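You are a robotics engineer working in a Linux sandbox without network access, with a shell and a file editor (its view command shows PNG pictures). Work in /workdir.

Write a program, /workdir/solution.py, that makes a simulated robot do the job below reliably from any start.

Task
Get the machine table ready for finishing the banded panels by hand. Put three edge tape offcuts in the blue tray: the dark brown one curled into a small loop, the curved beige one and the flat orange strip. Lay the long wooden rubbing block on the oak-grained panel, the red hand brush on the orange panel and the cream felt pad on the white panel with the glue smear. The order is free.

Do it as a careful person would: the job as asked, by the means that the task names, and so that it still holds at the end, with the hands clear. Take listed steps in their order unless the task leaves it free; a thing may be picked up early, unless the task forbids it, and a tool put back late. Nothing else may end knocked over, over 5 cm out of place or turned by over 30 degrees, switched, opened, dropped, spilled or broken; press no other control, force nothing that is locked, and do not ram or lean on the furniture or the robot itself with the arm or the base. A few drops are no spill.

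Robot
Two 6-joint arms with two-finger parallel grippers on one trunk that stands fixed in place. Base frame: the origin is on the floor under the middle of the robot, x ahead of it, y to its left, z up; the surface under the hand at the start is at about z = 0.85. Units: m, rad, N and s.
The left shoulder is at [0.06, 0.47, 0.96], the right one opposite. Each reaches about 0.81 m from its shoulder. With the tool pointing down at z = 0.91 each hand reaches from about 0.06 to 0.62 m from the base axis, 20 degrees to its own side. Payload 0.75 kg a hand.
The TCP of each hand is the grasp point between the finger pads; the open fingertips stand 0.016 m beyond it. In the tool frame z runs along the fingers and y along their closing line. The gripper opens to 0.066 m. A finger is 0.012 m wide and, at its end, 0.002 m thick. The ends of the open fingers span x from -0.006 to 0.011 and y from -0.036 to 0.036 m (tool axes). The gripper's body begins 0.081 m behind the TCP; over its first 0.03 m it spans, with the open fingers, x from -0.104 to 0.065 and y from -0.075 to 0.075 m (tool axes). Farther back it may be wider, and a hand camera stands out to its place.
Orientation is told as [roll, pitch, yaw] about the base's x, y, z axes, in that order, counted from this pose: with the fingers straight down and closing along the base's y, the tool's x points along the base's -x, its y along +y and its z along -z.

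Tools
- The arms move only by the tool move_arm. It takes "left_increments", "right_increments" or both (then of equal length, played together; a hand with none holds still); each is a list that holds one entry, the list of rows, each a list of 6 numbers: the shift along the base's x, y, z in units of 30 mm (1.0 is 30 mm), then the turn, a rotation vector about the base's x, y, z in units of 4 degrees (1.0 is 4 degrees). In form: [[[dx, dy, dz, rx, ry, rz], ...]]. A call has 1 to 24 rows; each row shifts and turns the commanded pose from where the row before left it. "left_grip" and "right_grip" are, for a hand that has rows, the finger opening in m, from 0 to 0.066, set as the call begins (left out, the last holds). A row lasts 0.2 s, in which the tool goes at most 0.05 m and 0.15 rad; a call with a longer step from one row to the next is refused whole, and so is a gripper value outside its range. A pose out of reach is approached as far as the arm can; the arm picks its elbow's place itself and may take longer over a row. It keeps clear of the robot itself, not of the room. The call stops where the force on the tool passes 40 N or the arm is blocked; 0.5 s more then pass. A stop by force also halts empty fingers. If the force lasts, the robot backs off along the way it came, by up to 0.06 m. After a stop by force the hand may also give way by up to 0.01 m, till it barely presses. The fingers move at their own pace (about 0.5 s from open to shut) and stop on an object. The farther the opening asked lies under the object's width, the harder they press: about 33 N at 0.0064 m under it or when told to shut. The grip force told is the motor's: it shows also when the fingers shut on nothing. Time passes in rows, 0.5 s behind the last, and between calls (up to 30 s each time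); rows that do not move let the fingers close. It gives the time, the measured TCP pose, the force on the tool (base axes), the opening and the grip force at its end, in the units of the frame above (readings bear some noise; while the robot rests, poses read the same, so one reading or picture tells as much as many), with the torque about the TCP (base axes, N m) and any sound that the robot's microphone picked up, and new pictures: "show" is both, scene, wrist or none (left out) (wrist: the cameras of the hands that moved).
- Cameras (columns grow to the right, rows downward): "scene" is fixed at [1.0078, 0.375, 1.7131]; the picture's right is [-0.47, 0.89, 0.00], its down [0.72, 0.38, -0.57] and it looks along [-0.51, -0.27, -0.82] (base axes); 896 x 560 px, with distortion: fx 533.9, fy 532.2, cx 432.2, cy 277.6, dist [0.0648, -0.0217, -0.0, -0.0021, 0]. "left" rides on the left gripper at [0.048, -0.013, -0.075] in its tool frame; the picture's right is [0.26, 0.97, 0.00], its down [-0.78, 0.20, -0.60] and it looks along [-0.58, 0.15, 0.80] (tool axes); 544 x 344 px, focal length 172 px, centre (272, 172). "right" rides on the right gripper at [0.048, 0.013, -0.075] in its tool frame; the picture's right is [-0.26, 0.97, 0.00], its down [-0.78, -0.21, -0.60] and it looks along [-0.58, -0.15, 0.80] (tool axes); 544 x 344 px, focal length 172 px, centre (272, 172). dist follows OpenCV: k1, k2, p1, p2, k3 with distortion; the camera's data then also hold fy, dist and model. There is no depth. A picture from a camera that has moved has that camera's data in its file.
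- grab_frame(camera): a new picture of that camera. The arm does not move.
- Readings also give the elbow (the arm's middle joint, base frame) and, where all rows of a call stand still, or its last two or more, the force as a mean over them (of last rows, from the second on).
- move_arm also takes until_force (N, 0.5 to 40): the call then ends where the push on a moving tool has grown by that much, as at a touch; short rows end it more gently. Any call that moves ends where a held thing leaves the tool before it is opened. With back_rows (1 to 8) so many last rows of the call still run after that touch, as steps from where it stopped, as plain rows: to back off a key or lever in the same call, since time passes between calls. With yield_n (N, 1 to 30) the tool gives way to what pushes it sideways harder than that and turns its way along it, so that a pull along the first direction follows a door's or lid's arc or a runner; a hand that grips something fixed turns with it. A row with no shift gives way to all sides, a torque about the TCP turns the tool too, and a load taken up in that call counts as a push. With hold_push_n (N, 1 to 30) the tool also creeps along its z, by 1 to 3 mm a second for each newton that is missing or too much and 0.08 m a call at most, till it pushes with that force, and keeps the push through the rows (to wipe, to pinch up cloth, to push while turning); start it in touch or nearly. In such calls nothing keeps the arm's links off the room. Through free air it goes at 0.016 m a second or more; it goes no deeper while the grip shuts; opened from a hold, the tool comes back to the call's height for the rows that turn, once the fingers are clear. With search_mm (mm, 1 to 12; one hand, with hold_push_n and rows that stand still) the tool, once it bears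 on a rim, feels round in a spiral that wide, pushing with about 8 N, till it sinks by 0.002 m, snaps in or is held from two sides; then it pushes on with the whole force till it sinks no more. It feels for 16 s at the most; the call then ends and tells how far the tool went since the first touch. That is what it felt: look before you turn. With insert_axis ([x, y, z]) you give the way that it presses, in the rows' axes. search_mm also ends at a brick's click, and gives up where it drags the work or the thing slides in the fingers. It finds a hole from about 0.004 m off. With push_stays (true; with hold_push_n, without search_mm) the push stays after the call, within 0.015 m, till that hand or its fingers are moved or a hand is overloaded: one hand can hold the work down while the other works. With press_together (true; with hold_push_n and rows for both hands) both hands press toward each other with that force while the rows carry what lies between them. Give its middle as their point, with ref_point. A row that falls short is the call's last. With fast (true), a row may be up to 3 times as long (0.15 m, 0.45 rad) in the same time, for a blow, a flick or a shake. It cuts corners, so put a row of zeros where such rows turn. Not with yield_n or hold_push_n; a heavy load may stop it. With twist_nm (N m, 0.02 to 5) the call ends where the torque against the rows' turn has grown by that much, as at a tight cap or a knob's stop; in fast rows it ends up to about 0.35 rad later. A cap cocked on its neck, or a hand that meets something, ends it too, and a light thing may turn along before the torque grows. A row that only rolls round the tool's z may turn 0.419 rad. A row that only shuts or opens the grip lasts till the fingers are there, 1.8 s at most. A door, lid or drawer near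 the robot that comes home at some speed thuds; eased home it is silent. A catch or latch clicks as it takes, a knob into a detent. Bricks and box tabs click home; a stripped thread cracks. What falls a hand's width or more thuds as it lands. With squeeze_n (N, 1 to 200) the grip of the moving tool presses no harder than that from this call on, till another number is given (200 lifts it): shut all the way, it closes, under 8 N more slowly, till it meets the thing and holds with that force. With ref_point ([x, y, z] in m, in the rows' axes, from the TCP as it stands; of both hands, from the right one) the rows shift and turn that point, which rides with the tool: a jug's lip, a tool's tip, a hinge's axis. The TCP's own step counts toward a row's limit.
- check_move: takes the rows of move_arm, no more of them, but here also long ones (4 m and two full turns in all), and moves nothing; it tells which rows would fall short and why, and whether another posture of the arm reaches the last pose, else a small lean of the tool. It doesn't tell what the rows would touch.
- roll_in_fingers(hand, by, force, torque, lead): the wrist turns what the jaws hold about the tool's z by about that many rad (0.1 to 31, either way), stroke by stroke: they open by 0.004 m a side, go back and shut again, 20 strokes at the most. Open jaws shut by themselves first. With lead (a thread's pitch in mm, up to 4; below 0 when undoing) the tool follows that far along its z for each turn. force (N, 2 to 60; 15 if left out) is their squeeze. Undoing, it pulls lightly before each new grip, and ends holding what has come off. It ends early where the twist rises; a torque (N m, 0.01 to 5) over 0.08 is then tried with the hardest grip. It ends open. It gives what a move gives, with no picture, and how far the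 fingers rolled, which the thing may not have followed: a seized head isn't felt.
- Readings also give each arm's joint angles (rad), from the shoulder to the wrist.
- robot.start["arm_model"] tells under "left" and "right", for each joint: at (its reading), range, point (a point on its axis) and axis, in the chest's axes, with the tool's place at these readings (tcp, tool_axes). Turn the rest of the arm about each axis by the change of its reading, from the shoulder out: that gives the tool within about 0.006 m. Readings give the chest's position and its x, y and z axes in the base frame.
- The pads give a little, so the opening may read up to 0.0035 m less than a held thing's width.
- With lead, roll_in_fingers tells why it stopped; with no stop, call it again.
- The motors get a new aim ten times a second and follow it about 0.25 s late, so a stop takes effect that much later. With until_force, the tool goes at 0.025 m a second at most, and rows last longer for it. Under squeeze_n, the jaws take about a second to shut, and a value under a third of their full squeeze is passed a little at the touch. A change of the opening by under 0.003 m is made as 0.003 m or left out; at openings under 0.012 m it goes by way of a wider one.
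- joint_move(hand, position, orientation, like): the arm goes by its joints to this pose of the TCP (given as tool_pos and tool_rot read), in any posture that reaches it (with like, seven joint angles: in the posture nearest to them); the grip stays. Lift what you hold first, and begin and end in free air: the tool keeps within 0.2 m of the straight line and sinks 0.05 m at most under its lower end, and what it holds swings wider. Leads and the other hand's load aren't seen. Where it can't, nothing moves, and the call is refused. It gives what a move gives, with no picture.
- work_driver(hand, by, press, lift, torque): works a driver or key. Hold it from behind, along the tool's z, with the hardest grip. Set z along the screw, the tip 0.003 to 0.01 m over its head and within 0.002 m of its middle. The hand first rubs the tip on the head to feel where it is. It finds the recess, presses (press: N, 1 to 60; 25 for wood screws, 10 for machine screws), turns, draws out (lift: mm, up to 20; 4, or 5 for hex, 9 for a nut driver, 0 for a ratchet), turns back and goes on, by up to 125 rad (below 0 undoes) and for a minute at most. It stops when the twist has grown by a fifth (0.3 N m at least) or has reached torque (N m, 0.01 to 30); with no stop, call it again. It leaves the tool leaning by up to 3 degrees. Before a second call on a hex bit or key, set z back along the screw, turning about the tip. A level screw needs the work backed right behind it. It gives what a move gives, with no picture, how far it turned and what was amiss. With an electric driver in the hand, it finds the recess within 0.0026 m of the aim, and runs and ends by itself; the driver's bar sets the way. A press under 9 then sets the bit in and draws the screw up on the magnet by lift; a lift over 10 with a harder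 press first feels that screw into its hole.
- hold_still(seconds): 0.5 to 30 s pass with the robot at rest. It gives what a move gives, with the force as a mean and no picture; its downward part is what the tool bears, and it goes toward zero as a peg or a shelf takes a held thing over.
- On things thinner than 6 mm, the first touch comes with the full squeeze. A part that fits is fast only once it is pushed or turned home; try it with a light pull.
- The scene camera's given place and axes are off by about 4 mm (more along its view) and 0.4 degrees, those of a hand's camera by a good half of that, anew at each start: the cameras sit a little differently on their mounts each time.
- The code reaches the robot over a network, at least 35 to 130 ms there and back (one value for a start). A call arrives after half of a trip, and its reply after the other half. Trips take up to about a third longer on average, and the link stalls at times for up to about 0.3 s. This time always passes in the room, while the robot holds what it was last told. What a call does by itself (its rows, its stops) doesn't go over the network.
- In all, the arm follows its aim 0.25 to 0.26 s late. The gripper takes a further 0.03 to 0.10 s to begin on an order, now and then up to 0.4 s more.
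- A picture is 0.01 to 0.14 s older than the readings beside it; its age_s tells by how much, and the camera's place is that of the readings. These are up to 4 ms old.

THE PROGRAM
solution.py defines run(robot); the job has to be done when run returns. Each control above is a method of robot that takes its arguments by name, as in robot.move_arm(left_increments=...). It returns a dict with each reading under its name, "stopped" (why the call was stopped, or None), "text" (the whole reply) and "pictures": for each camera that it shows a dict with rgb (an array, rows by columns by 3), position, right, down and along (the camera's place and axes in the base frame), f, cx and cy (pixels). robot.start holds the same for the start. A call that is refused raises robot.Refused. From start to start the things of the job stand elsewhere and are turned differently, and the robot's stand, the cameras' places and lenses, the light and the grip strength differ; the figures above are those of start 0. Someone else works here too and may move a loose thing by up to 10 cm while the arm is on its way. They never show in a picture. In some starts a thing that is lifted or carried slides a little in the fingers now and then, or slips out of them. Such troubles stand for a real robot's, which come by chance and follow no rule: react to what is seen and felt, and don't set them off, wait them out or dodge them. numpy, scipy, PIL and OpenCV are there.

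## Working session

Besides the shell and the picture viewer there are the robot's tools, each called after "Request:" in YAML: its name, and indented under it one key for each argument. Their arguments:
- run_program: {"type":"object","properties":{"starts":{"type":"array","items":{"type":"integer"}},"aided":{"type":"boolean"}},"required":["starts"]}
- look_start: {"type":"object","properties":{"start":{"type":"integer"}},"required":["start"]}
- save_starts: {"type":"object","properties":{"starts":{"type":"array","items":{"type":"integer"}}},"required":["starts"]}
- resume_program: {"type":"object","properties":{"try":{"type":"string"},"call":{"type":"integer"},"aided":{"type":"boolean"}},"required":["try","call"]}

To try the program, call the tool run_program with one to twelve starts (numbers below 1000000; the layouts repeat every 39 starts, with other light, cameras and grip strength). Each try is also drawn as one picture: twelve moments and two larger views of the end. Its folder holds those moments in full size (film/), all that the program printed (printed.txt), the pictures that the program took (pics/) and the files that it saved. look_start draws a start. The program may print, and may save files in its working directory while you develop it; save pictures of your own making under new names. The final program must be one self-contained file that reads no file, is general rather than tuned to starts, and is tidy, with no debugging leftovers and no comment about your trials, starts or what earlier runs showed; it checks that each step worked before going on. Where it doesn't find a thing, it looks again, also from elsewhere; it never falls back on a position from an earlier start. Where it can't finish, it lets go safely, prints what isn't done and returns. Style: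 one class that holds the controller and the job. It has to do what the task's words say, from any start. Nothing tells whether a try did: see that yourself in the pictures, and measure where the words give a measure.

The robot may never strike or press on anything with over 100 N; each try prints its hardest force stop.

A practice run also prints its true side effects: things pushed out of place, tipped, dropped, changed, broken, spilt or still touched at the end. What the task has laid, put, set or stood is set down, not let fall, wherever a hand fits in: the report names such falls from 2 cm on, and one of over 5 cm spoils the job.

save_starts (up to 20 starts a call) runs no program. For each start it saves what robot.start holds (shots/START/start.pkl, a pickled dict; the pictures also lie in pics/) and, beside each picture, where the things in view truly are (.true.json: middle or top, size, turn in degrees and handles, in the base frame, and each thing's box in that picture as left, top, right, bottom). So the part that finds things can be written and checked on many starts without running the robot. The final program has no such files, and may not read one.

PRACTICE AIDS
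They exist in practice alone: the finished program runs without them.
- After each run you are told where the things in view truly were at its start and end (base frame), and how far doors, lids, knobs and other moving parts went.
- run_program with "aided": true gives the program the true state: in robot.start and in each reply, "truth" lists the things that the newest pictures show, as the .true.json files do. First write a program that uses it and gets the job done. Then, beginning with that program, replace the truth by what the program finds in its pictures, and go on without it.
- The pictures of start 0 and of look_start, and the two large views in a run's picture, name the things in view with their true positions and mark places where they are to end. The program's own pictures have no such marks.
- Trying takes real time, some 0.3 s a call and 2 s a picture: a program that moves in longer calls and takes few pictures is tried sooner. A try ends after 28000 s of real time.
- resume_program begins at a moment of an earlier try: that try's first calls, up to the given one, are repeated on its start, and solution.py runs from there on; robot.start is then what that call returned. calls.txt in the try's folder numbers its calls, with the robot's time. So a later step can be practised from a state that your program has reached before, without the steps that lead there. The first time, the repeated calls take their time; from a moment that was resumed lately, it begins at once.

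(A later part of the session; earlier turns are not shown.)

Request:
run_program:
  starts: [119,120,122,123,124,125,127,128,130,132]
  aided: true

```text
start 119: the program ran to its end; ended at 443 s after 277 calls; force stops 0; side effects: none; picture: runs/022_start119/film.png
truly, at the start (base frame, m): curled dark offcut middle [0.362, 0.15, 0.859], turned 120.0 degrees; blue offcut tray middle [0.511, 0.01, 0.872], turned 90.0 degrees; curled tape offcut middle [0.408, -0.011, 0.861], turned 102.0 degrees; wooden rubbing block middle [0.363, -0.165, 0.866], turned -21.0 degrees; oak drawer panel middle [0.681, -0.09, 0.859], turned 90.0 degrees; hand brush middle [0.437, 0.361, 0.889], turned -105.0 degrees; orange shelf panel middle [0.784, 0.226, 0.859], turned 65.0 degrees; hard felt pad middle [0.272, -0.029, 0.862], turned 89.0 degrees; white door panel middle [0.534, -0.351, 0.859], turned 180.0 degrees; tape offcut middle [0.499, -0.143, 0.85], turned -173.0 degrees; tape offcut middle [0.472, 0.023, 0.854], turned 90.0 degrees; tape offcut middle [0.497, 0.011, 0.854], turned 90.0 degrees; tape offcut middle [0.524, 0.019, 0.854], turned 90.0 degrees; tool drawer middle [0.362, -0.197, 0.677], slid to 0.0 (shut 0.0, open 0.34); part label middle [0.681, -0.09, 0.868], turned 90.0 degrees
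truly, at the end (base frame, m): curled dark offcut middle [0.494, -0.028, 0.864], turned 126.0 degrees; blue offcut tray middle [0.511, 0.01, 0.872], turned 90.0 degrees; curled tape offcut middle [0.519, 0.035, 0.866], turned 111.0 degrees; wooden rubbing block middle [0.682, -0.141, 0.884], turned 46.0 degrees; oak drawer panel middle [0.681, -0.09, 0.859], turned 90.0 degrees; hand brush middle [0.808, 0.278, 0.898], turned -174.0 degrees; orange shelf panel middle [0.784, 0.226, 0.859], turned 65.0 degrees; hard felt pad middle [0.535, -0.352, 0.88], turned 37.0 degrees; white door panel middle [0.534, -0.351, 0.859], turned 180.0 degrees; tape offcut middle [0.524, 0.039, 0.855], turned 171.0 degrees; glue pot lid middle [0.62, 0.54, 0.976], turned to -0.0 degrees (shut 0.0, open 105.0); pressure roller middle [0.63, 0.408, 0.884], turned to 0.0 degrees (shut 0.0, open 360.0); spares drawer middle [0.362, 0.263, 0.677], slid to 0.0 (shut 0.0, open 0.34); glue roller middle [0.686, 0.422, 0.884], turned to 0.0 degrees (shut 0.0, open 360.0)
truly, parts that move: tool drawer slides from 0 (shut) to 340 (open) mm: 0 at the start, 0 to 0 on the way, 0 at the end; glue pot lid turns from 0 (shut) to 105 (open) degrees: -0 at the start, -0 to -0 on the way, -0 at the end; pressure roller turns from 0 (shut) to 360 (open) degrees: 0 at the start, 0 to 0 on the way, 0 at the end; spares drawer slides from 0 (shut) to 340 (open) mm: 0 at the start, 0 to 0 on the way, 0 at the end; glue roller turns from 0 (shut) to 360 (open) degrees: 0 at the start, 0 to 0 on the way, 0 at the end
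INJECT pad 
Trying again: the held thing left the tool.
INJECT strip silent
Trying again: the strip is not in the fingers.
INJECT curve 
Trying again: the held thing left the tool.
Trying again: the brush is not seen where it was laid.
Done: all six things are seen in their places.

start 120: the program ran to its end; ended at 872 s after 487 calls; force stops 0; side effects: none; picture: runs/022_start120/film.png
truly, at the start (base frame, m): curled dark offcut middle [0.318, 0.31, 0.859], turned -149.0 degrees; blue offcut tray middle [0.42, 0.073, 0.872], turned 90.0 degrees; curled tape offcut middle [0.277, 0.139, 0.861], turned 8.0 degrees; wooden rubbing block middle [0.344, -0.145, 0.866], turned -10.0 degrees; oak drawer panel middle [0.59, -0.027, 0.859], turned 90.0 degrees; hand brush middle [0.43, 0.272, 0.889], turned 90.0 degrees; orange shelf panel middle [0.629, 0.292, 0.859], turned -3.0 degrees; hard felt pad middle [0.263, -0.014, 0.862], turned 10.0 degrees; white door panel middle [0.43, -0.277, 0.859], turned 0.0 degrees; tape offcut middle [0.446, -0.06, 0.85], turned -87.0 degrees; tape offcut middle [0.381, 0.086, 0.854], turned 90.0 degrees; tape offcut middle [0.406, 0.074, 0.854], turned 90.0 degrees; tape offcut middle [0.433, 0.082, 0.854], turned 90.0 degrees; part label middle [0.59, -0.027, 0.868], turned 90.0 degrees; shelf label middle [0.706, 0.247, 0.868], turned -3.0 degrees; pressure roller middle [0.63, 0.508, 0.884], turned to 0.0 degrees (shut 0.0, open 360.0)
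truly, at the end (base frame, m): curled dark offcut middle [0.394, 0.101, 0.864], turned -135.0 degrees; blue offcut tray middle [0.406, 0.073, 0.872], turned 94.0 degrees; curled tape offcut middle [0.451, 0.08, 0.866], turned 81.0 degrees; wooden rubbing block middle [0.591, -0.047, 0.884], turned 53.0 degrees; oak drawer panel middle [0.59, -0.027, 0.859], turned 90.0 degrees; hand brush middle [0.646, 0.294, 0.898], turned -2.0 degrees; orange shelf panel middle [0.629, 0.292, 0.859], turned -3.0 degrees; hard felt pad middle [0.43, -0.277, 0.88], turned -23.0 degrees; white door panel middle [0.43, -0.277, 0.859], turned 0.0 degrees; tape offcut middle [0.424, 0.072, 0.855], turned 15.0 degrees; pressure roller middle [0.63, 0.508, 0.884], turned to 0.0 degrees (shut 0.0, open 360.0); tape offcut middle [0.369, 0.08, 0.854], turned 93.0 degrees; spares drawer middle [0.362, 0.363, 0.677], slid to 0.0 (shut 0.0, open 0.34); glue pot lid middle [0.62, 0.64, 0.976], turned to -0.0 degrees (shut 0.0, open 105.0); tape offcut middle [0.395, 0.075, 0.854], turned 94.0 degrees; glue roller middle [0.686, 0.522, 0.884], turned to 0.0 degrees (shut 0.0, open 360.0)
truly, parts that move: pressure roller turns from 0 (shut) to 360 (open) degrees: 0 at the start, 0 to 0 on the way, 0 at the end; glue pot lid turns from 0 (shut) to 105 (open) degrees: -0 at the start, -0 to -0 on the way, -0 at the end; glue roller turns from 0 (shut) to 360 (open) degrees: 0 at the start, 0 to 0 on the way, 0 at the end; spares drawer slides from 0 (shut) to 340 (open) mm: 0 at the start, 0 to 0 on the way, 0 at the end; tool drawer slides from 0 (shut) to 340 (open) mm: 0 at the start, 0 to 0 on the way, 0 at the end
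INJECT brush 
Trying again: the held thing left the tool.
INJECT block 
Trying again: the held thing left the tool.
INJECT pad silent
Trying again: the pad is not in the fingers.
INJECT strip 
Trying again: the held thing left the tool.
INJECT curve 
Trying again: the held thing left the tool.
Trying again: the curve is not where it was seen.
INJECT loop 
Trying again: the held thing left the tool.
Trying again: the brush is not where it was seen.
Trying again: the curve is not where it was seen.
Trying again: the curve is not where it was seen.
Trying again: the curve is not where it was seen.
Trying again: the curve is not where it was seen.
Trying again: the curve is not where it was seen.
Trying again: the fingers did not get round the curve.
Trying again: the curve is not where it was seen.
Not done: the curve has not been laid in the tray.

start 122: the program ran to its end; ended at 512 s after 302 calls; force stops 1, the hardest at 49 N; side effects: none; picture: runs/022_start122/film.png
truly, at the start (base frame, m): curled dark offcut middle [0.434, 0.148, 0.859], turned -175.0 degrees; blue offcut tray middle [0.51, -0.09, 0.872], turned 90.0 degrees; curled tape offcut middle [0.279, -0.016, 0.861], turned -22.0 degrees; wooden rubbing block middle [0.511, -0.292, 0.866], turned 171.0 degrees; oak drawer panel middle [0.68, -0.19, 0.859], turned 90.0 degrees; hand brush middle [0.411, 0.233, 0.889], turned 3.0 degrees; orange shelf panel middle [0.733, 0.149, 0.859], turned -174.0 degrees; hard felt pad middle [0.309, -0.286, 0.862], turned 96.0 degrees; white door panel middle [0.547, -0.478, 0.859], turned 9.0 degrees; tape offcut middle [0.55, -0.211, 0.85], turned -167.0 degrees; tape offcut middle [0.471, -0.077, 0.854], turned 90.0 degrees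; tape offcut middle [0.496, -0.089, 0.854], turned 90.0 degrees; tape offcut middle [0.523, -0.081, 0.854], turned 90.0 degrees; part label middle [0.68, -0.19, 0.868], turned 90.0 degrees; tool drawer middle [0.362, -0.297, 0.677], slid to 0.0 (shut 0.0, open 0.34); spares drawer middle [0.362, 0.163, 0.677], slid to 0.0 (shut 0.0, open 0.34)
truly, at the end (base frame, m): curled dark offcut middle [0.511, -0.109, 0.877], turned 143.0 degrees; blue offcut tray middle [0.51, -0.09, 0.872], turned 90.0 degrees; curled tape offcut middle [0.551, -0.103, 0.865], turned 71.0 degrees; wooden rubbing block middle [0.679, -0.195, 0.885], turned -128.0 degrees; oak drawer panel middle [0.68, -0.19, 0.859], turned 90.0 degrees; hand brush middle [0.629, 0.17, 0.907], turned -40.0 degrees; orange shelf panel middle [0.733, 0.149, 0.859], turned -174.0 degrees; hard felt pad middle [0.547, -0.478, 0.88], turned 47.0 degrees; white door panel middle [0.547, -0.478, 0.859], turned 9.0 degrees; tape offcut middle [0.499, -0.13, 0.855], turned -90.0 degrees; glue pot lid middle [0.62, 0.44, 0.976], turned to -0.0 degrees (shut 0.0, open 105.0); ring spanner middle [0.433, 0.673, 0.854], turned -155.0 degrees; pressure roller middle [0.63, 0.308, 0.884], turned to 0.0 degrees (shut 0.0, open 360.0); tool drawer middle [0.362, -0.297, 0.677], slid to 0.0 (shut 0.0, open 0.34); tape offcut middle [0.471, -0.077, 0.854], turned 90.0 degrees; tape offcut middle [0.496, -0.089, 0.854], turned 90.0 degrees
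truly, parts that move: tool drawer slides from 0 (shut) to 340 (open) mm: 0 at the start, 0 to 0 on the way, 0 at the end; spares drawer slides from 0 (shut) to 340 (open) mm: 0 at the start, 0 to 0 on the way, 0 at the end; glue pot lid turns from 0 (shut) to 105 (open) degrees: -0 at the start, -0 to -0 on the way, -0 at the end; pressure roller turns from 0 (shut) to 360 (open) degrees: 0 at the start, 0 to 0 on the way, 0 at the end; glue roller turns from 0 (shut) to 360 (open) degrees: 0 at the start, 0 to 0 on the way, 0 at the end
INJECT block silent
Trying again: the block is not in the fingers.
Trying again: stopped in row 5 (right hand): the held thing left the tool; the commanded pose is now the measured one.
Trying again: the oak panel has moved.
Trying again: stopped in row 1 (right hand): the force on the tool passed its limit at 49 N (the readings are from after the stop); the commanded pose is now the measured one.
INJECT loop 
Trying again: the held thing left the tool.
Trying again: there is no safe way to get at the strip.
Trying again: there is no safe way to get at the strip.
Not done: the strip has not been laid in the tray.

start 123: the program ran to its end; ended at 455 s after 289 calls; force stops 0; side effects: none; picture: runs/022_start123/film.png
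truly, at the start (base frame, m): curled dark offcut middle [0.267, 0.095, 0.859], turned -119.0 degrees; blue offcut tray middle [0.49, -0.04, 0.872], turned 90.0 degrees; curled tape offcut middle [0.348, -0.035, 0.861], turned -151.0 degrees; wooden rubbing block middle [0.427, -0.247, 0.866], turned -164.0 degrees; oak drawer panel middle [0.66, -0.14, 0.859], turned 90.0 degrees; hand brush middle [0.422, 0.277, 0.889], turned -84.0 degrees; orange shelf panel middle [0.74, 0.159, 0.859], turned 156.0 degrees; hard felt pad middle [0.347, -0.161, 0.862], turned 3.0 degrees; white door panel middle [0.532, -0.409, 0.859], turned -168.0 degrees; tape offcut middle [0.541, -0.156, 0.85], turned 177.0 degrees; tape offcut middle [0.451, -0.027, 0.854], turned 90.0 degrees; tape offcut middle [0.476, -0.039, 0.854], turned 90.0 degrees; tape offcut middle [0.503, -0.031, 0.854], turned 90.0 degrees; part label middle [0.66, -0.14, 0.868], turned 90.0 degrees; tool drawer middle [0.362, -0.247, 0.677], slid to 0.0 (shut 0.0, open 0.34); spares drawer middle [0.362, 0.213, 0.677], slid to 0.0 (shut 0.0, open 0.34)
truly, at the end (base frame, m): curled dark offcut middle [0.512, -0.003, 0.864], turned 100.0 degrees; blue offcut tray middle [0.489, -0.031, 0.872], turned 92.0 degrees; curled tape offcut middle [0.459, -0.054, 0.866], turned -110.0 degrees; wooden rubbing block middle [0.659, -0.172, 0.884], turned -127.0 degrees; oak drawer panel middle [0.66, -0.14, 0.859], turned 90.0 degrees; hand brush middle [0.719, 0.17, 0.907], turned 156.0 degrees; orange shelf panel middle [0.74, 0.159, 0.859], turned 157.0 degrees; hard felt pad middle [0.532, -0.408, 0.88], turned -33.0 degrees; white door panel middle [0.532, -0.409, 0.859], turned -168.0 degrees; tape offcut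 middle [0.484, -0.011, 0.856], turned -87.0 degrees; glue pot lid middle [0.62, 0.49, 0.976], turned to -0.0 degrees (shut 0.0, open 105.0); pressure roller middle [0.63, 0.358, 0.884], turned to 0.0 degrees (shut 0.0, open 360.0); ring spanner middle [0.433, 0.723, 0.854], turned -155.0 degrees; glue roller middle [0.686, 0.372, 0.884], turned to 0.0 degrees (shut 0.0, open 360.0); tool drawer middle [0.362, -0.247, 0.677], slid to 0.0 (shut 0.0, open 0.34); spares drawer middle [0.362, 0.213, 0.677], slid to 0.0 (shut 0.0, open 0.34)
truly, parts that move: tool drawer slides from 0 (shut) to 340 (open) mm: 0 at the start, 0 to 0 on the way, 0 at the end; spares drawer slides from 0 (shut) to 340 (open) mm: 0 at the start, 0 to 0 on the way, 0 at the end; glue pot lid turns from 0 (shut) to 105 (open) degrees: -0 at the start, -0 to -0 on the way, -0 at the end; pressure roller turns from 0 (shut) to 360 (open) degrees: 0 at the start, 0 to 0 on the way, 0 at the end; glue roller turns from 0 (shut) to 360 (open) degrees: 0 at the start, 0 to 0 on the way, 0 at the end
Trying again: stopped in row 7 (right hand): the held thing left the tool; the commanded pose is now the measured one.
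INJECT pad silent
Trying again: the pad is not in the fingers.
INJECT strip silent
Trying again: the strip is not in the fingers.
Trying again: there is no safe way to get at the strip.
Trying again: there is no safe way to get at the strip.
Not done: the strip has not been laid in the tray.

start 124: the program ran to its end; ended at 1665 s after 722 calls; force stops 0; side effects: offcut is still touched; hand brush was dropped, not set down; offcut was dropped, not set down; hand brush was let fall 12 cm into its place; tape offcut was let fall 10 cm into its place; picture: runs/022_start124/film.png
truly, at the start (base frame, m): curled dark offcut middle [0.366, 0.27, 0.859], turned -86.0 degrees; blue offcut tray middle [0.408, 0.099, 0.872], turned -90.0 degrees; curled tape offcut middle [0.266, 0.124, 0.861], turned -154.0 degrees; wooden rubbing block middle [0.38, -0.187, 0.866], turned 0.0 degrees; oak drawer panel middle [0.59, -0.067, 0.859], turned 90.0 degrees; hand brush middle [0.447, 0.343, 0.889], turned -93.0 degrees; orange shelf panel middle [0.673, 0.221, 0.859], turned -21.0 degrees; hard felt pad middle [0.364, -0.126, 0.862], turned -179.0 degrees; white door panel middle [0.46, -0.312, 0.859], turned 175.0 degrees; tape offcut middle [0.447, -0.096, 0.85], turned 159.0 degrees; tape offcut middle [0.395, 0.09, 0.854], turned -90.0 degrees; tape offcut middle [0.422, 0.098, 0.854], turned -90.0 degrees; tape offcut middle [0.447, 0.086, 0.854], turned -90.0 degrees; part label middle [0.59, -0.067, 0.868], turned 90.0 degrees; tool drawer middle [0.362, -0.147, 0.677], slid to 0.0 (shut 0.0, open 0.34)
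truly, at the end (base frame, m): curled dark offcut middle [0.454, 0.119, 0.864], turned -140.0 degrees; blue offcut tray middle [0.452, 0.097, 0.872], turned -86.0 degrees; curled tape offcut middle [0.447, 0.105, 0.889], turned -71.0 degrees; wooden rubbing block middle [0.584, -0.106, 0.884], turned 60.0 degrees; oak drawer panel middle [0.59, -0.067, 0.859], turned 90.0 degrees; hand brush middle [0.49, 0.323, 0.88], turned -109.0 degrees; orange shelf panel middle [0.673, 0.221, 0.859], turned -21.0 degrees; hard felt pad middle [0.461, -0.312, 0.88], turned 160.0 degrees; white door panel middle [0.46, -0.312, 0.859], turned 174.0 degrees; tape offcut middle [0.171, -0.078, 0.832], turned 2.0 degrees; glue pot lid middle [0.62, 0.59, 0.976], turned to -0.0 degrees (shut 0.0, open 105.0); pressure roller middle [0.63, 0.458, 0.884], turned to 0.0 degrees (shut 0.0, open 360.0); tape offcut middle [0.445, 0.117, 0.854], turned -95.0 degrees; tape offcut middle [0.415, 0.103, 0.854], turned -98.0 degrees; spares drawer middle [0.362, 0.313, 0.677], slid to 0.0 (shut 0.0, open 0.34); tape offcut middle [0.486, 0.108, 0.854], turned -92.0 degrees
truly, parts that move: tool drawer slides from 0 (shut) to 340 (open) mm: 0 at the start, 0 to 0 on the way, 0 at the end; glue pot lid turns from 0 (shut) to 105 (open) degrees: -0 at the start, -0 to -0 on the way, -0 at the end; pressure roller turns from 0 (shut) to 360 (open) degrees: 0 at the start, 0 to 0 on the way, 0 at the end; spares drawer slides from 0 (shut) to 340 (open) mm: 0 at the start, 0 to 0 on the way, 0 at the end; glue roller turns from 0 (shut) to 360 (open) degrees: 0 at the start, 0 to 0 on the way, 0 at the end; wing screw turns from 0 (shut) to 180 (open) degrees: 0 at the start, 0 to 0 on the way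, 0 at the end
INJECT brush silent
Trying again: the brush is not in the fingers.
Trying again: stopped in row 5 (right hand): the held thing left the tool; the commanded pose is now the measured one.
Trying again: stopped in row 8 (right hand): the held thing left the tool; the commanded pose is now the measured one.
INJECT pad 
Trying again: the held thing left the tool.
INJECT strip 
Trying again: the held thing left the tool.
INJECT curve 
Trying again: the held thing left the tool.
Trying again: the fingers shut beside the curve.
Trying again: the fingers shut beside the curve.
Trying again: the curve did not get down to its place.
Trying again: there is no safe way to get at the strip.
Trying again: there is no safe way to get at the strip.
Not done: the brush has not been laid on the orange panel.
Not done: the strip has not been laid in the tray.
Not confirmed: the loop was laid, but is not seen at the end.

start 125: the program ran to its end; ended at 560 s after 337 calls; force stops 0; side effects: none; picture: runs/022_start125/film.png
truly, at the start (base frame, m): curled dark offcut middle [0.278, 0.157, 0.859], turned 113.0 degrees; blue offcut tray middle [0.471, 0.01, 0.872], turned 90.0 degrees; curled tape offcut middle [0.276, 0.058, 0.861], turned 4.0 degrees; wooden rubbing block middle [0.399, -0.178, 0.866], turned 6.0 degrees; oak drawer panel middle [0.641, -0.09, 0.859], turned 90.0 degrees; hand brush middle [0.375, 0.328, 0.889], turned 2.0 degrees; orange shelf panel middle [0.714, 0.268, 0.859], turned -155.0 degrees; hard felt pad middle [0.357, -0.06, 0.862], turned -77.0 degrees; white door panel middle [0.465, -0.347, 0.859], turned -6.0 degrees; tape offcut middle [0.475, -0.111, 0.85], turned -164.0 degrees; tape offcut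 middle [0.432, 0.023, 0.854], turned 90.0 degrees; tape offcut middle [0.457, 0.011, 0.854], turned 90.0 degrees; tape offcut middle [0.484, 0.019, 0.854], turned 90.0 degrees; part label middle [0.641, -0.09, 0.868], turned 90.0 degrees; tool drawer middle [0.362, -0.197, 0.677], slid to 0.0 (shut 0.0, open 0.34); spares drawer middle [0.362, 0.263, 0.677], slid to 0.0 (shut 0.0, open 0.34)
truly, at the end (base frame, m): curled dark offcut middle [0.453, -0.018, 0.866], turned 129.0 degrees; blue offcut tray middle [0.471, 0.01, 0.872], turned 90.0 degrees; curled tape offcut middle [0.46, 0.017, 0.874], turned -90.0 degrees; wooden rubbing block middle [0.639, -0.132, 0.884], turned 52.0 degrees; oak drawer panel middle [0.641, -0.09, 0.859], turned 90.0 degrees; hand brush middle [0.695, 0.266, 0.907], turned -178.0 degrees; orange shelf panel middle [0.714, 0.268, 0.859], turned -155.0 degrees; hard felt pad middle [0.465, -0.347, 0.88], turned -51.0 degrees; white door panel middle [0.465, -0.347, 0.859], turned -6.0 degrees; tape offcut middle [0.47, 0.029, 0.855], turned 93.0 degrees; glue pot lid middle [0.62, 0.54, 0.976], turned to -0.0 degrees (shut 0.0, open 105.0); pressure roller middle [0.63, 0.408, 0.884], turned to 0.0 degrees (shut 0.0, open 360.0); shelf label middle [0.625, 0.27, 0.868], turned -155.0 degrees; spares drawer middle [0.362, 0.263, 0.677], slid to 0.0 (shut 0.0, open 0.34); glue roller middle [0.686, 0.422, 0.884], turned to 0.0 degrees (shut 0.0, open 360.0); tool drawer middle [0.362, -0.197, 0.677], slid to 0.0 (shut 0.0, open 0.34)
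truly, parts that move: tool drawer slides from 0 (shut) to 340 (open) mm: 0 at the start, 0 to 0 on the way, 0 at the end; spares drawer slides from 0 (shut) to 340 (open) mm: 0 at the start, 0 to 0 on the way, 0 at the end; glue pot lid turns from 0 (shut) to 105 (open) degrees: -0 at the start, -0 to -0 on the way, -0 at the end; pressure roller turns from 0 (shut) to 360 (open) degrees: 0 at the start, 0 to 0 on the way, 0 at the end; glue roller turns from 0 (shut) to 360 (open) degrees: 0 at the start, 0 to 0 on the way, 0 at the end; emergency stop button slides from 0 (shut) to 8 (open) mm: 0 at the start, 0 to 0 on the way, 0 at the end
INJECT block 
Trying again: the held thing left the tool.
INJECT pad 
Trying again: the held thing left the tool.
INJECT strip silent
Trying again: the strip is not in the fingers.
Trying again: the strip has shifted in the fingers.
INJECT curve 
Trying again: the held thing left the tool.
INJECT loop silent
Trying again: the loop is not in the fingers.
Done: all six things are seen in their places.

start 127: the program ran to its end; ended at 584 s after 324 calls; force stops 0; side effects: offcut on the floor; offcut was dropped, not set down; curled tape offcut was let fall 4 cm into its place; tape offcut was let fall 85 cm into its place; picture: runs/022_start127/film.png
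truly, at the start (base frame, m): curled dark offcut middle [0.323, 0.101, 0.859], turned 34.0 degrees; blue offcut tray middle [0.482, -0.094, 0.872], turned -170.0 degrees; curled tape offcut middle [0.328, -0.018, 0.861], turned -55.0 degrees; wooden rubbing block middle [0.376, -0.251, 0.866], turned -162.0 degrees; oak drawer panel middle [0.677, -0.14, 0.859], turned 90.0 degrees; hand brush middle [0.438, 0.239, 0.889], turned 163.0 degrees; orange shelf panel middle [0.677, 0.16, 0.859], turned 90.0 degrees; hard felt pad middle [0.292, -0.132, 0.862], turned 160.0 degrees; white door panel middle [0.592, -0.405, 0.859], turned -8.0 degrees; tape offcut middle [0.493, -0.213, 0.85], turned -102.0 degrees; tape offcut middle [0.471, -0.083, 0.854], turned -170.0 degrees; tape offcut middle [0.476, -0.135, 0.854], turned -170.0 degrees; tape offcut middle [0.483, -0.108, 0.854], turned -170.0 degrees; spares drawer middle [0.362, 0.213, 0.677], slid to 0.0 (shut 0.0, open 0.34)
truly, at the end (base frame, m): curled dark offcut middle [0.47, -0.071, 0.864], turned 17.0 degrees; blue offcut tray middle [0.482, -0.094, 0.872], turned -170.0 degrees; curled tape offcut middle [0.269, -0.03, 0.868], turned -113.0 degrees; wooden rubbing block middle [0.677, -0.181, 0.884], turned -135.0 degrees; oak drawer panel middle [0.677, -0.14, 0.859], turned 90.0 degrees; hand brush middle [0.687, 0.135, 0.907], turned 127.0 degrees; orange shelf panel middle [0.677, 0.16, 0.859], turned 90.0 degrees; hard felt pad middle [0.572, -0.403, 0.88], turned 75.0 degrees; white door panel middle [0.592, -0.405, 0.859], turned -8.0 degrees; glue pot lid middle [0.62, 0.49, 0.976], turned to -0.0 degrees (shut 0.0, open 105.0); pressure roller middle [0.63, 0.358, 0.884], turned to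 0.0 degrees (shut 0.0, open 360.0); tape offcut middle [0.476, -0.135, 0.854], turned -170.0 degrees; ring spanner middle [0.433, 0.723, 0.854], turned -155.0 degrees; tape offcut middle [0.483, -0.108, 0.854], turned -170.0 degrees; tape offcut middle [0.471, -0.083, 0.854], turned -170.0 degrees; glue roller middle [0.686, 0.372, 0.884], turned to 0.0 degrees (shut 0.0, open 360.0)
truly, parts that move: spares drawer slides from 0 (shut) to 340 (open) mm: 0 at the start, 0 to 0 on the way, 0 at the end; glue pot lid turns from 0 (shut) to 105 (open) degrees: -0 at the start, -0 to -0 on the way, -0 at the end; pressure roller turns from 0 (shut) to 360 (open) degrees: 0 at the start, 0 to 0 on the way, 0 at the end; glue roller turns from 0 (shut) to 360 (open) degrees: 0 at the start, 0 to 0 on the way, 0 at the end; tool drawer slides from 0 (shut) to 340 (open) mm: 0 at the start, 0 to 0 on the way, 0 at the end
INJECT pad 
Trying again: the held thing left the tool.
INJECT strip 
Trying again: the held thing left the tool.
INJECT curve silent
Trying again: the curve is not in the fingers.
Trying again: the curve is not where it was seen.
Trying again: the curve is not where it was seen.
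Trying again: the curve is not where it was seen.
Trying again: the curve is not where it was seen.
Trying again: the curve is not where it was seen.
Trying again: the curve is not where it was seen.
Trying again: the curve is not where it was seen.
Trying again: the curve is not where it was seen.
Trying again: the curve is not where it was seen.
Trying again: the curve is not where it was seen.
Trying again: there is no safe way to get at the strip.
Trying again: there is no safe way to get at the strip.
Not done: the strip has not been laid in the tray.
Not done: the curve has not been laid in the tray.

start 128: the program ran to its end; ended at 622 s after 350 calls; force stops 0; side effects: curled tape offcut was let fall 5 cm into its place; picture: runs/022_start128/film.png
truly, at the start (base frame, m): curled dark offcut middle [0.376, 0.275, 0.859], turned 125.0 degrees; blue offcut tray middle [0.467, 0.028, 0.872], turned 93.0 degrees; curled tape offcut middle [0.323, 0.042, 0.861], turned 161.0 degrees; wooden rubbing block middle [0.363, -0.224, 0.866], turned 163.0 degrees; oak drawer panel middle [0.637, -0.09, 0.859], turned 90.0 degrees; hand brush middle [0.475, 0.383, 0.889], turned -86.0 degrees; orange shelf panel middle [0.687, 0.243, 0.859], turned -117.0 degrees; hard felt pad middle [0.303, -0.121, 0.862], turned 127.0 degrees; white door panel middle [0.374, -0.363, 0.859], turned -2.0 degrees; tape offcut middle [0.492, -0.157, 0.85], turned -158.0 degrees; tape offcut middle [0.427, 0.039, 0.854], turned 93.0 degrees; tape offcut middle [0.453, 0.028, 0.854], turned 93.0 degrees; tape offcut middle [0.479, 0.038, 0.854], turned 93.0 degrees; shelf label middle [0.615, 0.19, 0.868], turned -117.0 degrees; part label middle [0.637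, -0.09, 0.868], turned 90.0 degrees; tool drawer middle [0.362, -0.197, 0.677], slid to 0.0 (shut 0.0, open 0.34)
truly, at the end (base frame, m): curled dark offcut middle [0.5, 0.051, 0.864], turned 99.0 degrees; blue offcut tray middle [0.475, 0.023, 0.872], turned 94.0 degrees; curled tape offcut middle [0.425, -0.003, 0.879], turned -135.0 degrees; wooden rubbing block middle [0.636, -0.11, 0.884], turned 53.0 degrees; oak drawer panel middle [0.637, -0.09, 0.859], turned 90.0 degrees; hand brush middle [0.663, 0.276, 0.886], turned -29.0 degrees; orange shelf panel middle [0.687, 0.243, 0.859], turned -117.0 degrees; hard felt pad middle [0.374, -0.364, 0.88], turned 51.0 degrees; white door panel middle [0.374, -0.363, 0.859], turned -2.0 degrees; tape offcut middle [0.489, -0.007, 0.855], turned -173.0 degrees; glue pot lid middle [0.62, 0.54, 0.976], turned to -0.0 degrees (shut 0.0, open 105.0); pressure roller middle [0.63, 0.408, 0.884], turned to 0.0 degrees (shut 0.0, open 360.0); spares drawer middle [0.362, 0.263, 0.677], slid to 0.0 (shut 0.0, open 0.34); shelf label middle [0.615, 0.19, 0.868], turned -117.0 degrees; glue roller middle [0.686, 0.422, 0.884], turned to 0.0 degrees (shut 0.0, open 360.0); tape offcut middle [0.434, 0.034, 0.854], turned 94.0 degrees
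truly, parts that move: tool drawer slides from 0 (shut) to 340 (open) mm: 0 at the start, 0 to 0 on the way, 0 at the end; glue pot lid turns from 0 (shut) to 105 (open) degrees: -0 at the start, -0 to -0 on the way, -0 at the end; pressure roller turns from 0 (shut) to 360 (open) degrees: 0 at the start, 0 to 0 on the way, 0 at the end; spares drawer slides from 0 (shut) to 340 (open) mm: 0 at the start, 0 to 0 on the way, 0 at the end; glue roller turns from 0 (shut) to 360 (open) degrees: 0 at the start, 0 to 0 on the way, 0 at the end; emergency stop button slides from 0 (shut) to 8 (open) mm: 0 at the start, 0 to 0 on the way, 0 at the end
INJECT brush 
Trying again: the held thing left the tool.
Trying again: the brush is not seen where it was laid.
INJECT block 
Trying again: the held thing left the tool.
INJECT pad 
Trying again: the held thing left the tool.
Trying again: the fingers did not get round the pad.
INJECT curve silent
Trying again: the curve is not in the fingers.
Trying again: the curve has moved.
Trying again: the curve has moved.
Trying again: the curve is not where it was seen.
Trying again: the curve has moved.
Trying again: the curve is not where it was seen.
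Trying again: the curve has moved.
Trying again: there is no safe way to get at the curve.
Not done: the curve has not been laid in the tray.

start 130: the program ran to its end; ended at 280 s after 194 calls; force stops 0; side effects: none; picture: runs/022_start130/film.png
truly, at the start (base frame, m): curled dark offcut middle [0.293, 0.331, 0.859], turned -1.0 degrees; blue offcut tray middle [0.497, 0.19, 0.872], turned 104.0 degrees; curled tape offcut middle [0.336, 0.213, 0.861], turned 113.0 degrees; wooden rubbing block middle [0.458, -0.01, 0.866], turned 0.0 degrees; oak drawer panel middle [0.668, 0.11, 0.859], turned 90.0 degrees; hand brush middle [0.406, 0.47, 0.889], turned -9.0 degrees; orange shelf panel middle [0.749, 0.418, 0.859], turned -79.0 degrees; hard felt pad middle [0.371, 0.07, 0.862], turned -101.0 degrees; white door panel middle [0.55, -0.157, 0.859], turned -5.0 degrees; tape offcut middle [0.499, 0.046, 0.85], turned -14.0 degrees; tape offcut middle [0.456, 0.193, 0.854], turned 104.0 degrees; tape offcut middle [0.507, 0.202, 0.854], turned 104.0 degrees; tape offcut middle [0.483, 0.188, 0.854], turned 104.0 degrees; pressure roller middle [0.63, 0.608, 0.884], turned to 0.0 degrees (shut 0.0, open 360.0); shelf label middle [0.725, 0.332, 0.868], turned -79.0 degrees; glue roller middle [0.686, 0.622, 0.884], turned to 0.0 degrees (shut 0.0, open 360.0)
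truly, at the end (base frame, m): curled dark offcut middle [0.473, 0.213, 0.865], turned -48.0 degrees; blue offcut tray middle [0.497, 0.19, 0.872], turned 104.0 degrees; curled tape offcut middle [0.537, 0.206, 0.866], turned 92.0 degrees; wooden rubbing block middle [0.669, 0.149, 0.884], turned -53.0 degrees; oak drawer panel middle [0.668, 0.11, 0.859], turned 90.0 degrees; hand brush middle [0.694, 0.442, 0.907], turned -19.0 degrees; orange shelf panel middle [0.749, 0.418, 0.859], turned -79.0 degrees; hard felt pad middle [0.548, -0.156, 0.88], turned -133.0 degrees; white door panel middle [0.55, -0.157, 0.859], turned -5.0 degrees; tape offcut middle [0.507, 0.187, 0.855], turned 22.0 degrees; tape offcut middle [0.456, 0.193, 0.854], turned 104.0 degrees; tape offcut middle [0.483, 0.188, 0.854], turned 104.0 degrees; tape offcut middle [0.507, 0.202, 0.854], turned 104.0 degrees; spares drawer middle [0.362, 0.463, 0.677], slid to 0.0 (shut 0.0, open 0.34); pressure roller middle [0.63, 0.608, 0.884], turned to 0.0 degrees (shut 0.0, open 360.0)
truly, parts that move: pressure roller turns from 0 (shut) to 360 (open) degrees: 0 at the start, 0 to 0 on the way, 0 at the end; glue roller turns from 0 (shut) to 360 (open) degrees: 0 at the start, 0 to 0 on the way, 0 at the end; spares drawer slides from 0 (shut) to 340 (open) mm: 0 at the start, 0 to 0 on the way, 0 at the end; glue pot lid turns from 0 (shut) to 105 (open) degrees: -0 at the start, -0 to -0 on the way, -0 at the end; tool drawer slides from 0 (shut) to 340 (open) mm: 0 at the start, 0 to 0 on the way, 0 at the end
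Done: all six things are seen in their places.

start 132: the program ran to its end; ended at 326 s after 209 calls; force stops 0; side effects: none; picture: runs/022_start132/film.png
truly, at the start (base frame, m): curled dark offcut middle [0.385, 0.199, 0.859], turned -173.0 degrees; blue offcut tray middle [0.47, -0.038, 0.872], turned 90.0 degrees; curled tape offcut middle [0.315, -0.03, 0.861], turned -36.0 degrees; wooden rubbing block middle [0.418, -0.258, 0.866], turned 9.0 degrees; oak drawer panel middle [0.64, -0.138, 0.859], turned 90.0 degrees; hand brush middle [0.461, 0.403, 0.889], turned -72.0 degrees; orange shelf panel middle [0.732, 0.227, 0.859], turned -20.0 degrees; hard felt pad middle [0.325, -0.166, 0.862], turned -103.0 degrees; white door panel middle [0.48, -0.388, 0.859], turned 0.0 degrees; tape offcut middle [0.503, -0.179, 0.85], turned 51.0 degrees; tape offcut middle [0.431, -0.025, 0.854], turned 90.0 degrees; tape offcut middle [0.456, -0.037, 0.854], turned 90.0 degrees; tape offcut middle [0.483, -0.029, 0.854], turned 90.0 degrees; part label middle [0.64, -0.138, 0.868], turned 90.0 degrees; tool drawer middle [0.412, -0.197, 0.677], slid to 0.0 (shut 0.0, open 0.34)
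truly, at the end (base frame, m): curled dark offcut middle [0.489, -0.01, 0.864], turned 115.0 degrees; blue offcut tray middle [0.469, -0.044, 0.872], turned 90.0 degrees; curled tape offcut middle [0.436, -0.047, 0.866], turned -96.0 degrees; wooden rubbing block middle [0.639, -0.149, 0.884], turned 53.0 degrees; oak drawer panel middle [0.64, -0.138, 0.859], turned 90.0 degrees; hand brush middle [0.733, 0.23, 0.907], turned 161.0 degrees; orange shelf panel middle [0.732, 0.227, 0.859], turned -20.0 degrees; hard felt pad middle [0.479, -0.388, 0.88], turned -142.0 degrees; white door panel middle [0.48, -0.388, 0.859], turned 0.0 degrees; tape offcut middle [0.489, -0.055, 0.855], turned 1.0 degrees; glue pot lid middle [0.67, 0.54, 0.976], turned to -0.0 degrees (shut 0.0, open 105.0); pressure roller middle [0.68, 0.408, 0.884], turned to 0.0 degrees (shut 0.0, open 360.0); spares drawer middle [0.412, 0.263, 0.677], slid to 0.0 (shut 0.0, open 0.34)
truly, parts that move: tool drawer slides from 0 (shut) to 340 (open) mm: 0 at the start, 0 to 0 on the way, 0 at the end; glue pot lid turns from 0 (shut) to 105 (open) degrees: -0 at the start, -0 to -0 on the way, -0 at the end; pressure roller turns from 0 (shut) to 360 (open) degrees: 0 at the start, 0 to 0 on the way, 0 at the end; spares drawer slides from 0 (shut) to 340 (open) mm: 0 at the start, 0 to 0 on the way, 0 at the end; glue roller turns from 0 (shut) to 360 (open) degrees: 0 at the start, 0 to 0 on the way, 0 at the end
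INJECT brush 
Trying again: the held thing left the tool.
Done: all six things are seen in their places.
```

```bash
cd /workdir; ls; ls src dev runs | head -150; wc -l src/*.py; cat src/build.sh
```

```text
dev
pics
runs
shots
solution.py
src
start0
view
dev:
__pycache__
base.py
clus.py
colstat.py
exp.py
find.py
fitshape.py
job.py
job_019.py
kin.py
layouts.pkl
m1.py
m2.py
m3.py
m4.py
m5.py
mk.py
rp.py
shapes.py
sheet.py
src_014
src_017
src_019
t1.py
t10.py
t11.py
t2.py
t3.py
t4.py
t5.py
t6.py
t7.py
t8.py
t9.py
tj.py
tr.py
truth.py
u1.py
u2.py
u3.py
u4.py
u5.py
u6.py
u7.py
u8.py
u9.py
v1.py
v2.py
v3.py
v4.py
v5.py
v6.py
v7.py
vis.py
w1.py
w2.py
w3.py
w4.py

runs:
003_start0
004_start4
005_start0
006_start19
007_start19
008_start19
009_start19
009_start23
010_start23
011_start14
011_start36
011_start5
012_start0
013_start0
014_start1
014_start27
014_start5
015_start1
015_start27
015_start5
016_start5
017_start11
017_start13
017_start15
017_start16
017_start2
017_start26
017_start29
017_start30
017_start35
017_start9
018_start41
018_start42
018_start45
018_start46
018_start47
018_start48
018_start49
018_start51
018_start55
018_start65
018_start68
018_start69
019_start53
019_start56
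019_start57
019_start58
019_start59
019_start60
019_start61
019_start62
019_start63
019_start80
019_start81
019_start87
020_start56
021_start103
021_start105
021_start106
021_start109
021_start110
021_start111
021_start112
021_start115
021_start116
021_start78
021_start79
021_start82
022_start119
022_start120
022_start122
022_start123
022_start124
022_start125
022_start127
022_start128
022_start130
022_start132

src:
build.sh
debug.py
p1.py
p2.py
p3.py
p4.py
p5.py
  130 src/debug.py
  274 src/p1.py
  305 src/p2.py
  157 src/p3.py
  142 src/p4.py
  526 src/p5.py
 1534 total
#!/bin/sh
cd /workdir/src; cat p[0-9].py > ../dev/job.py
if [ "$1" = debug ]; then cat ../dev/job.py debug.py > ../solution.py; fi
if [ "$1" = final ]; then cp ../dev/job.py ../solution.py; fi
```

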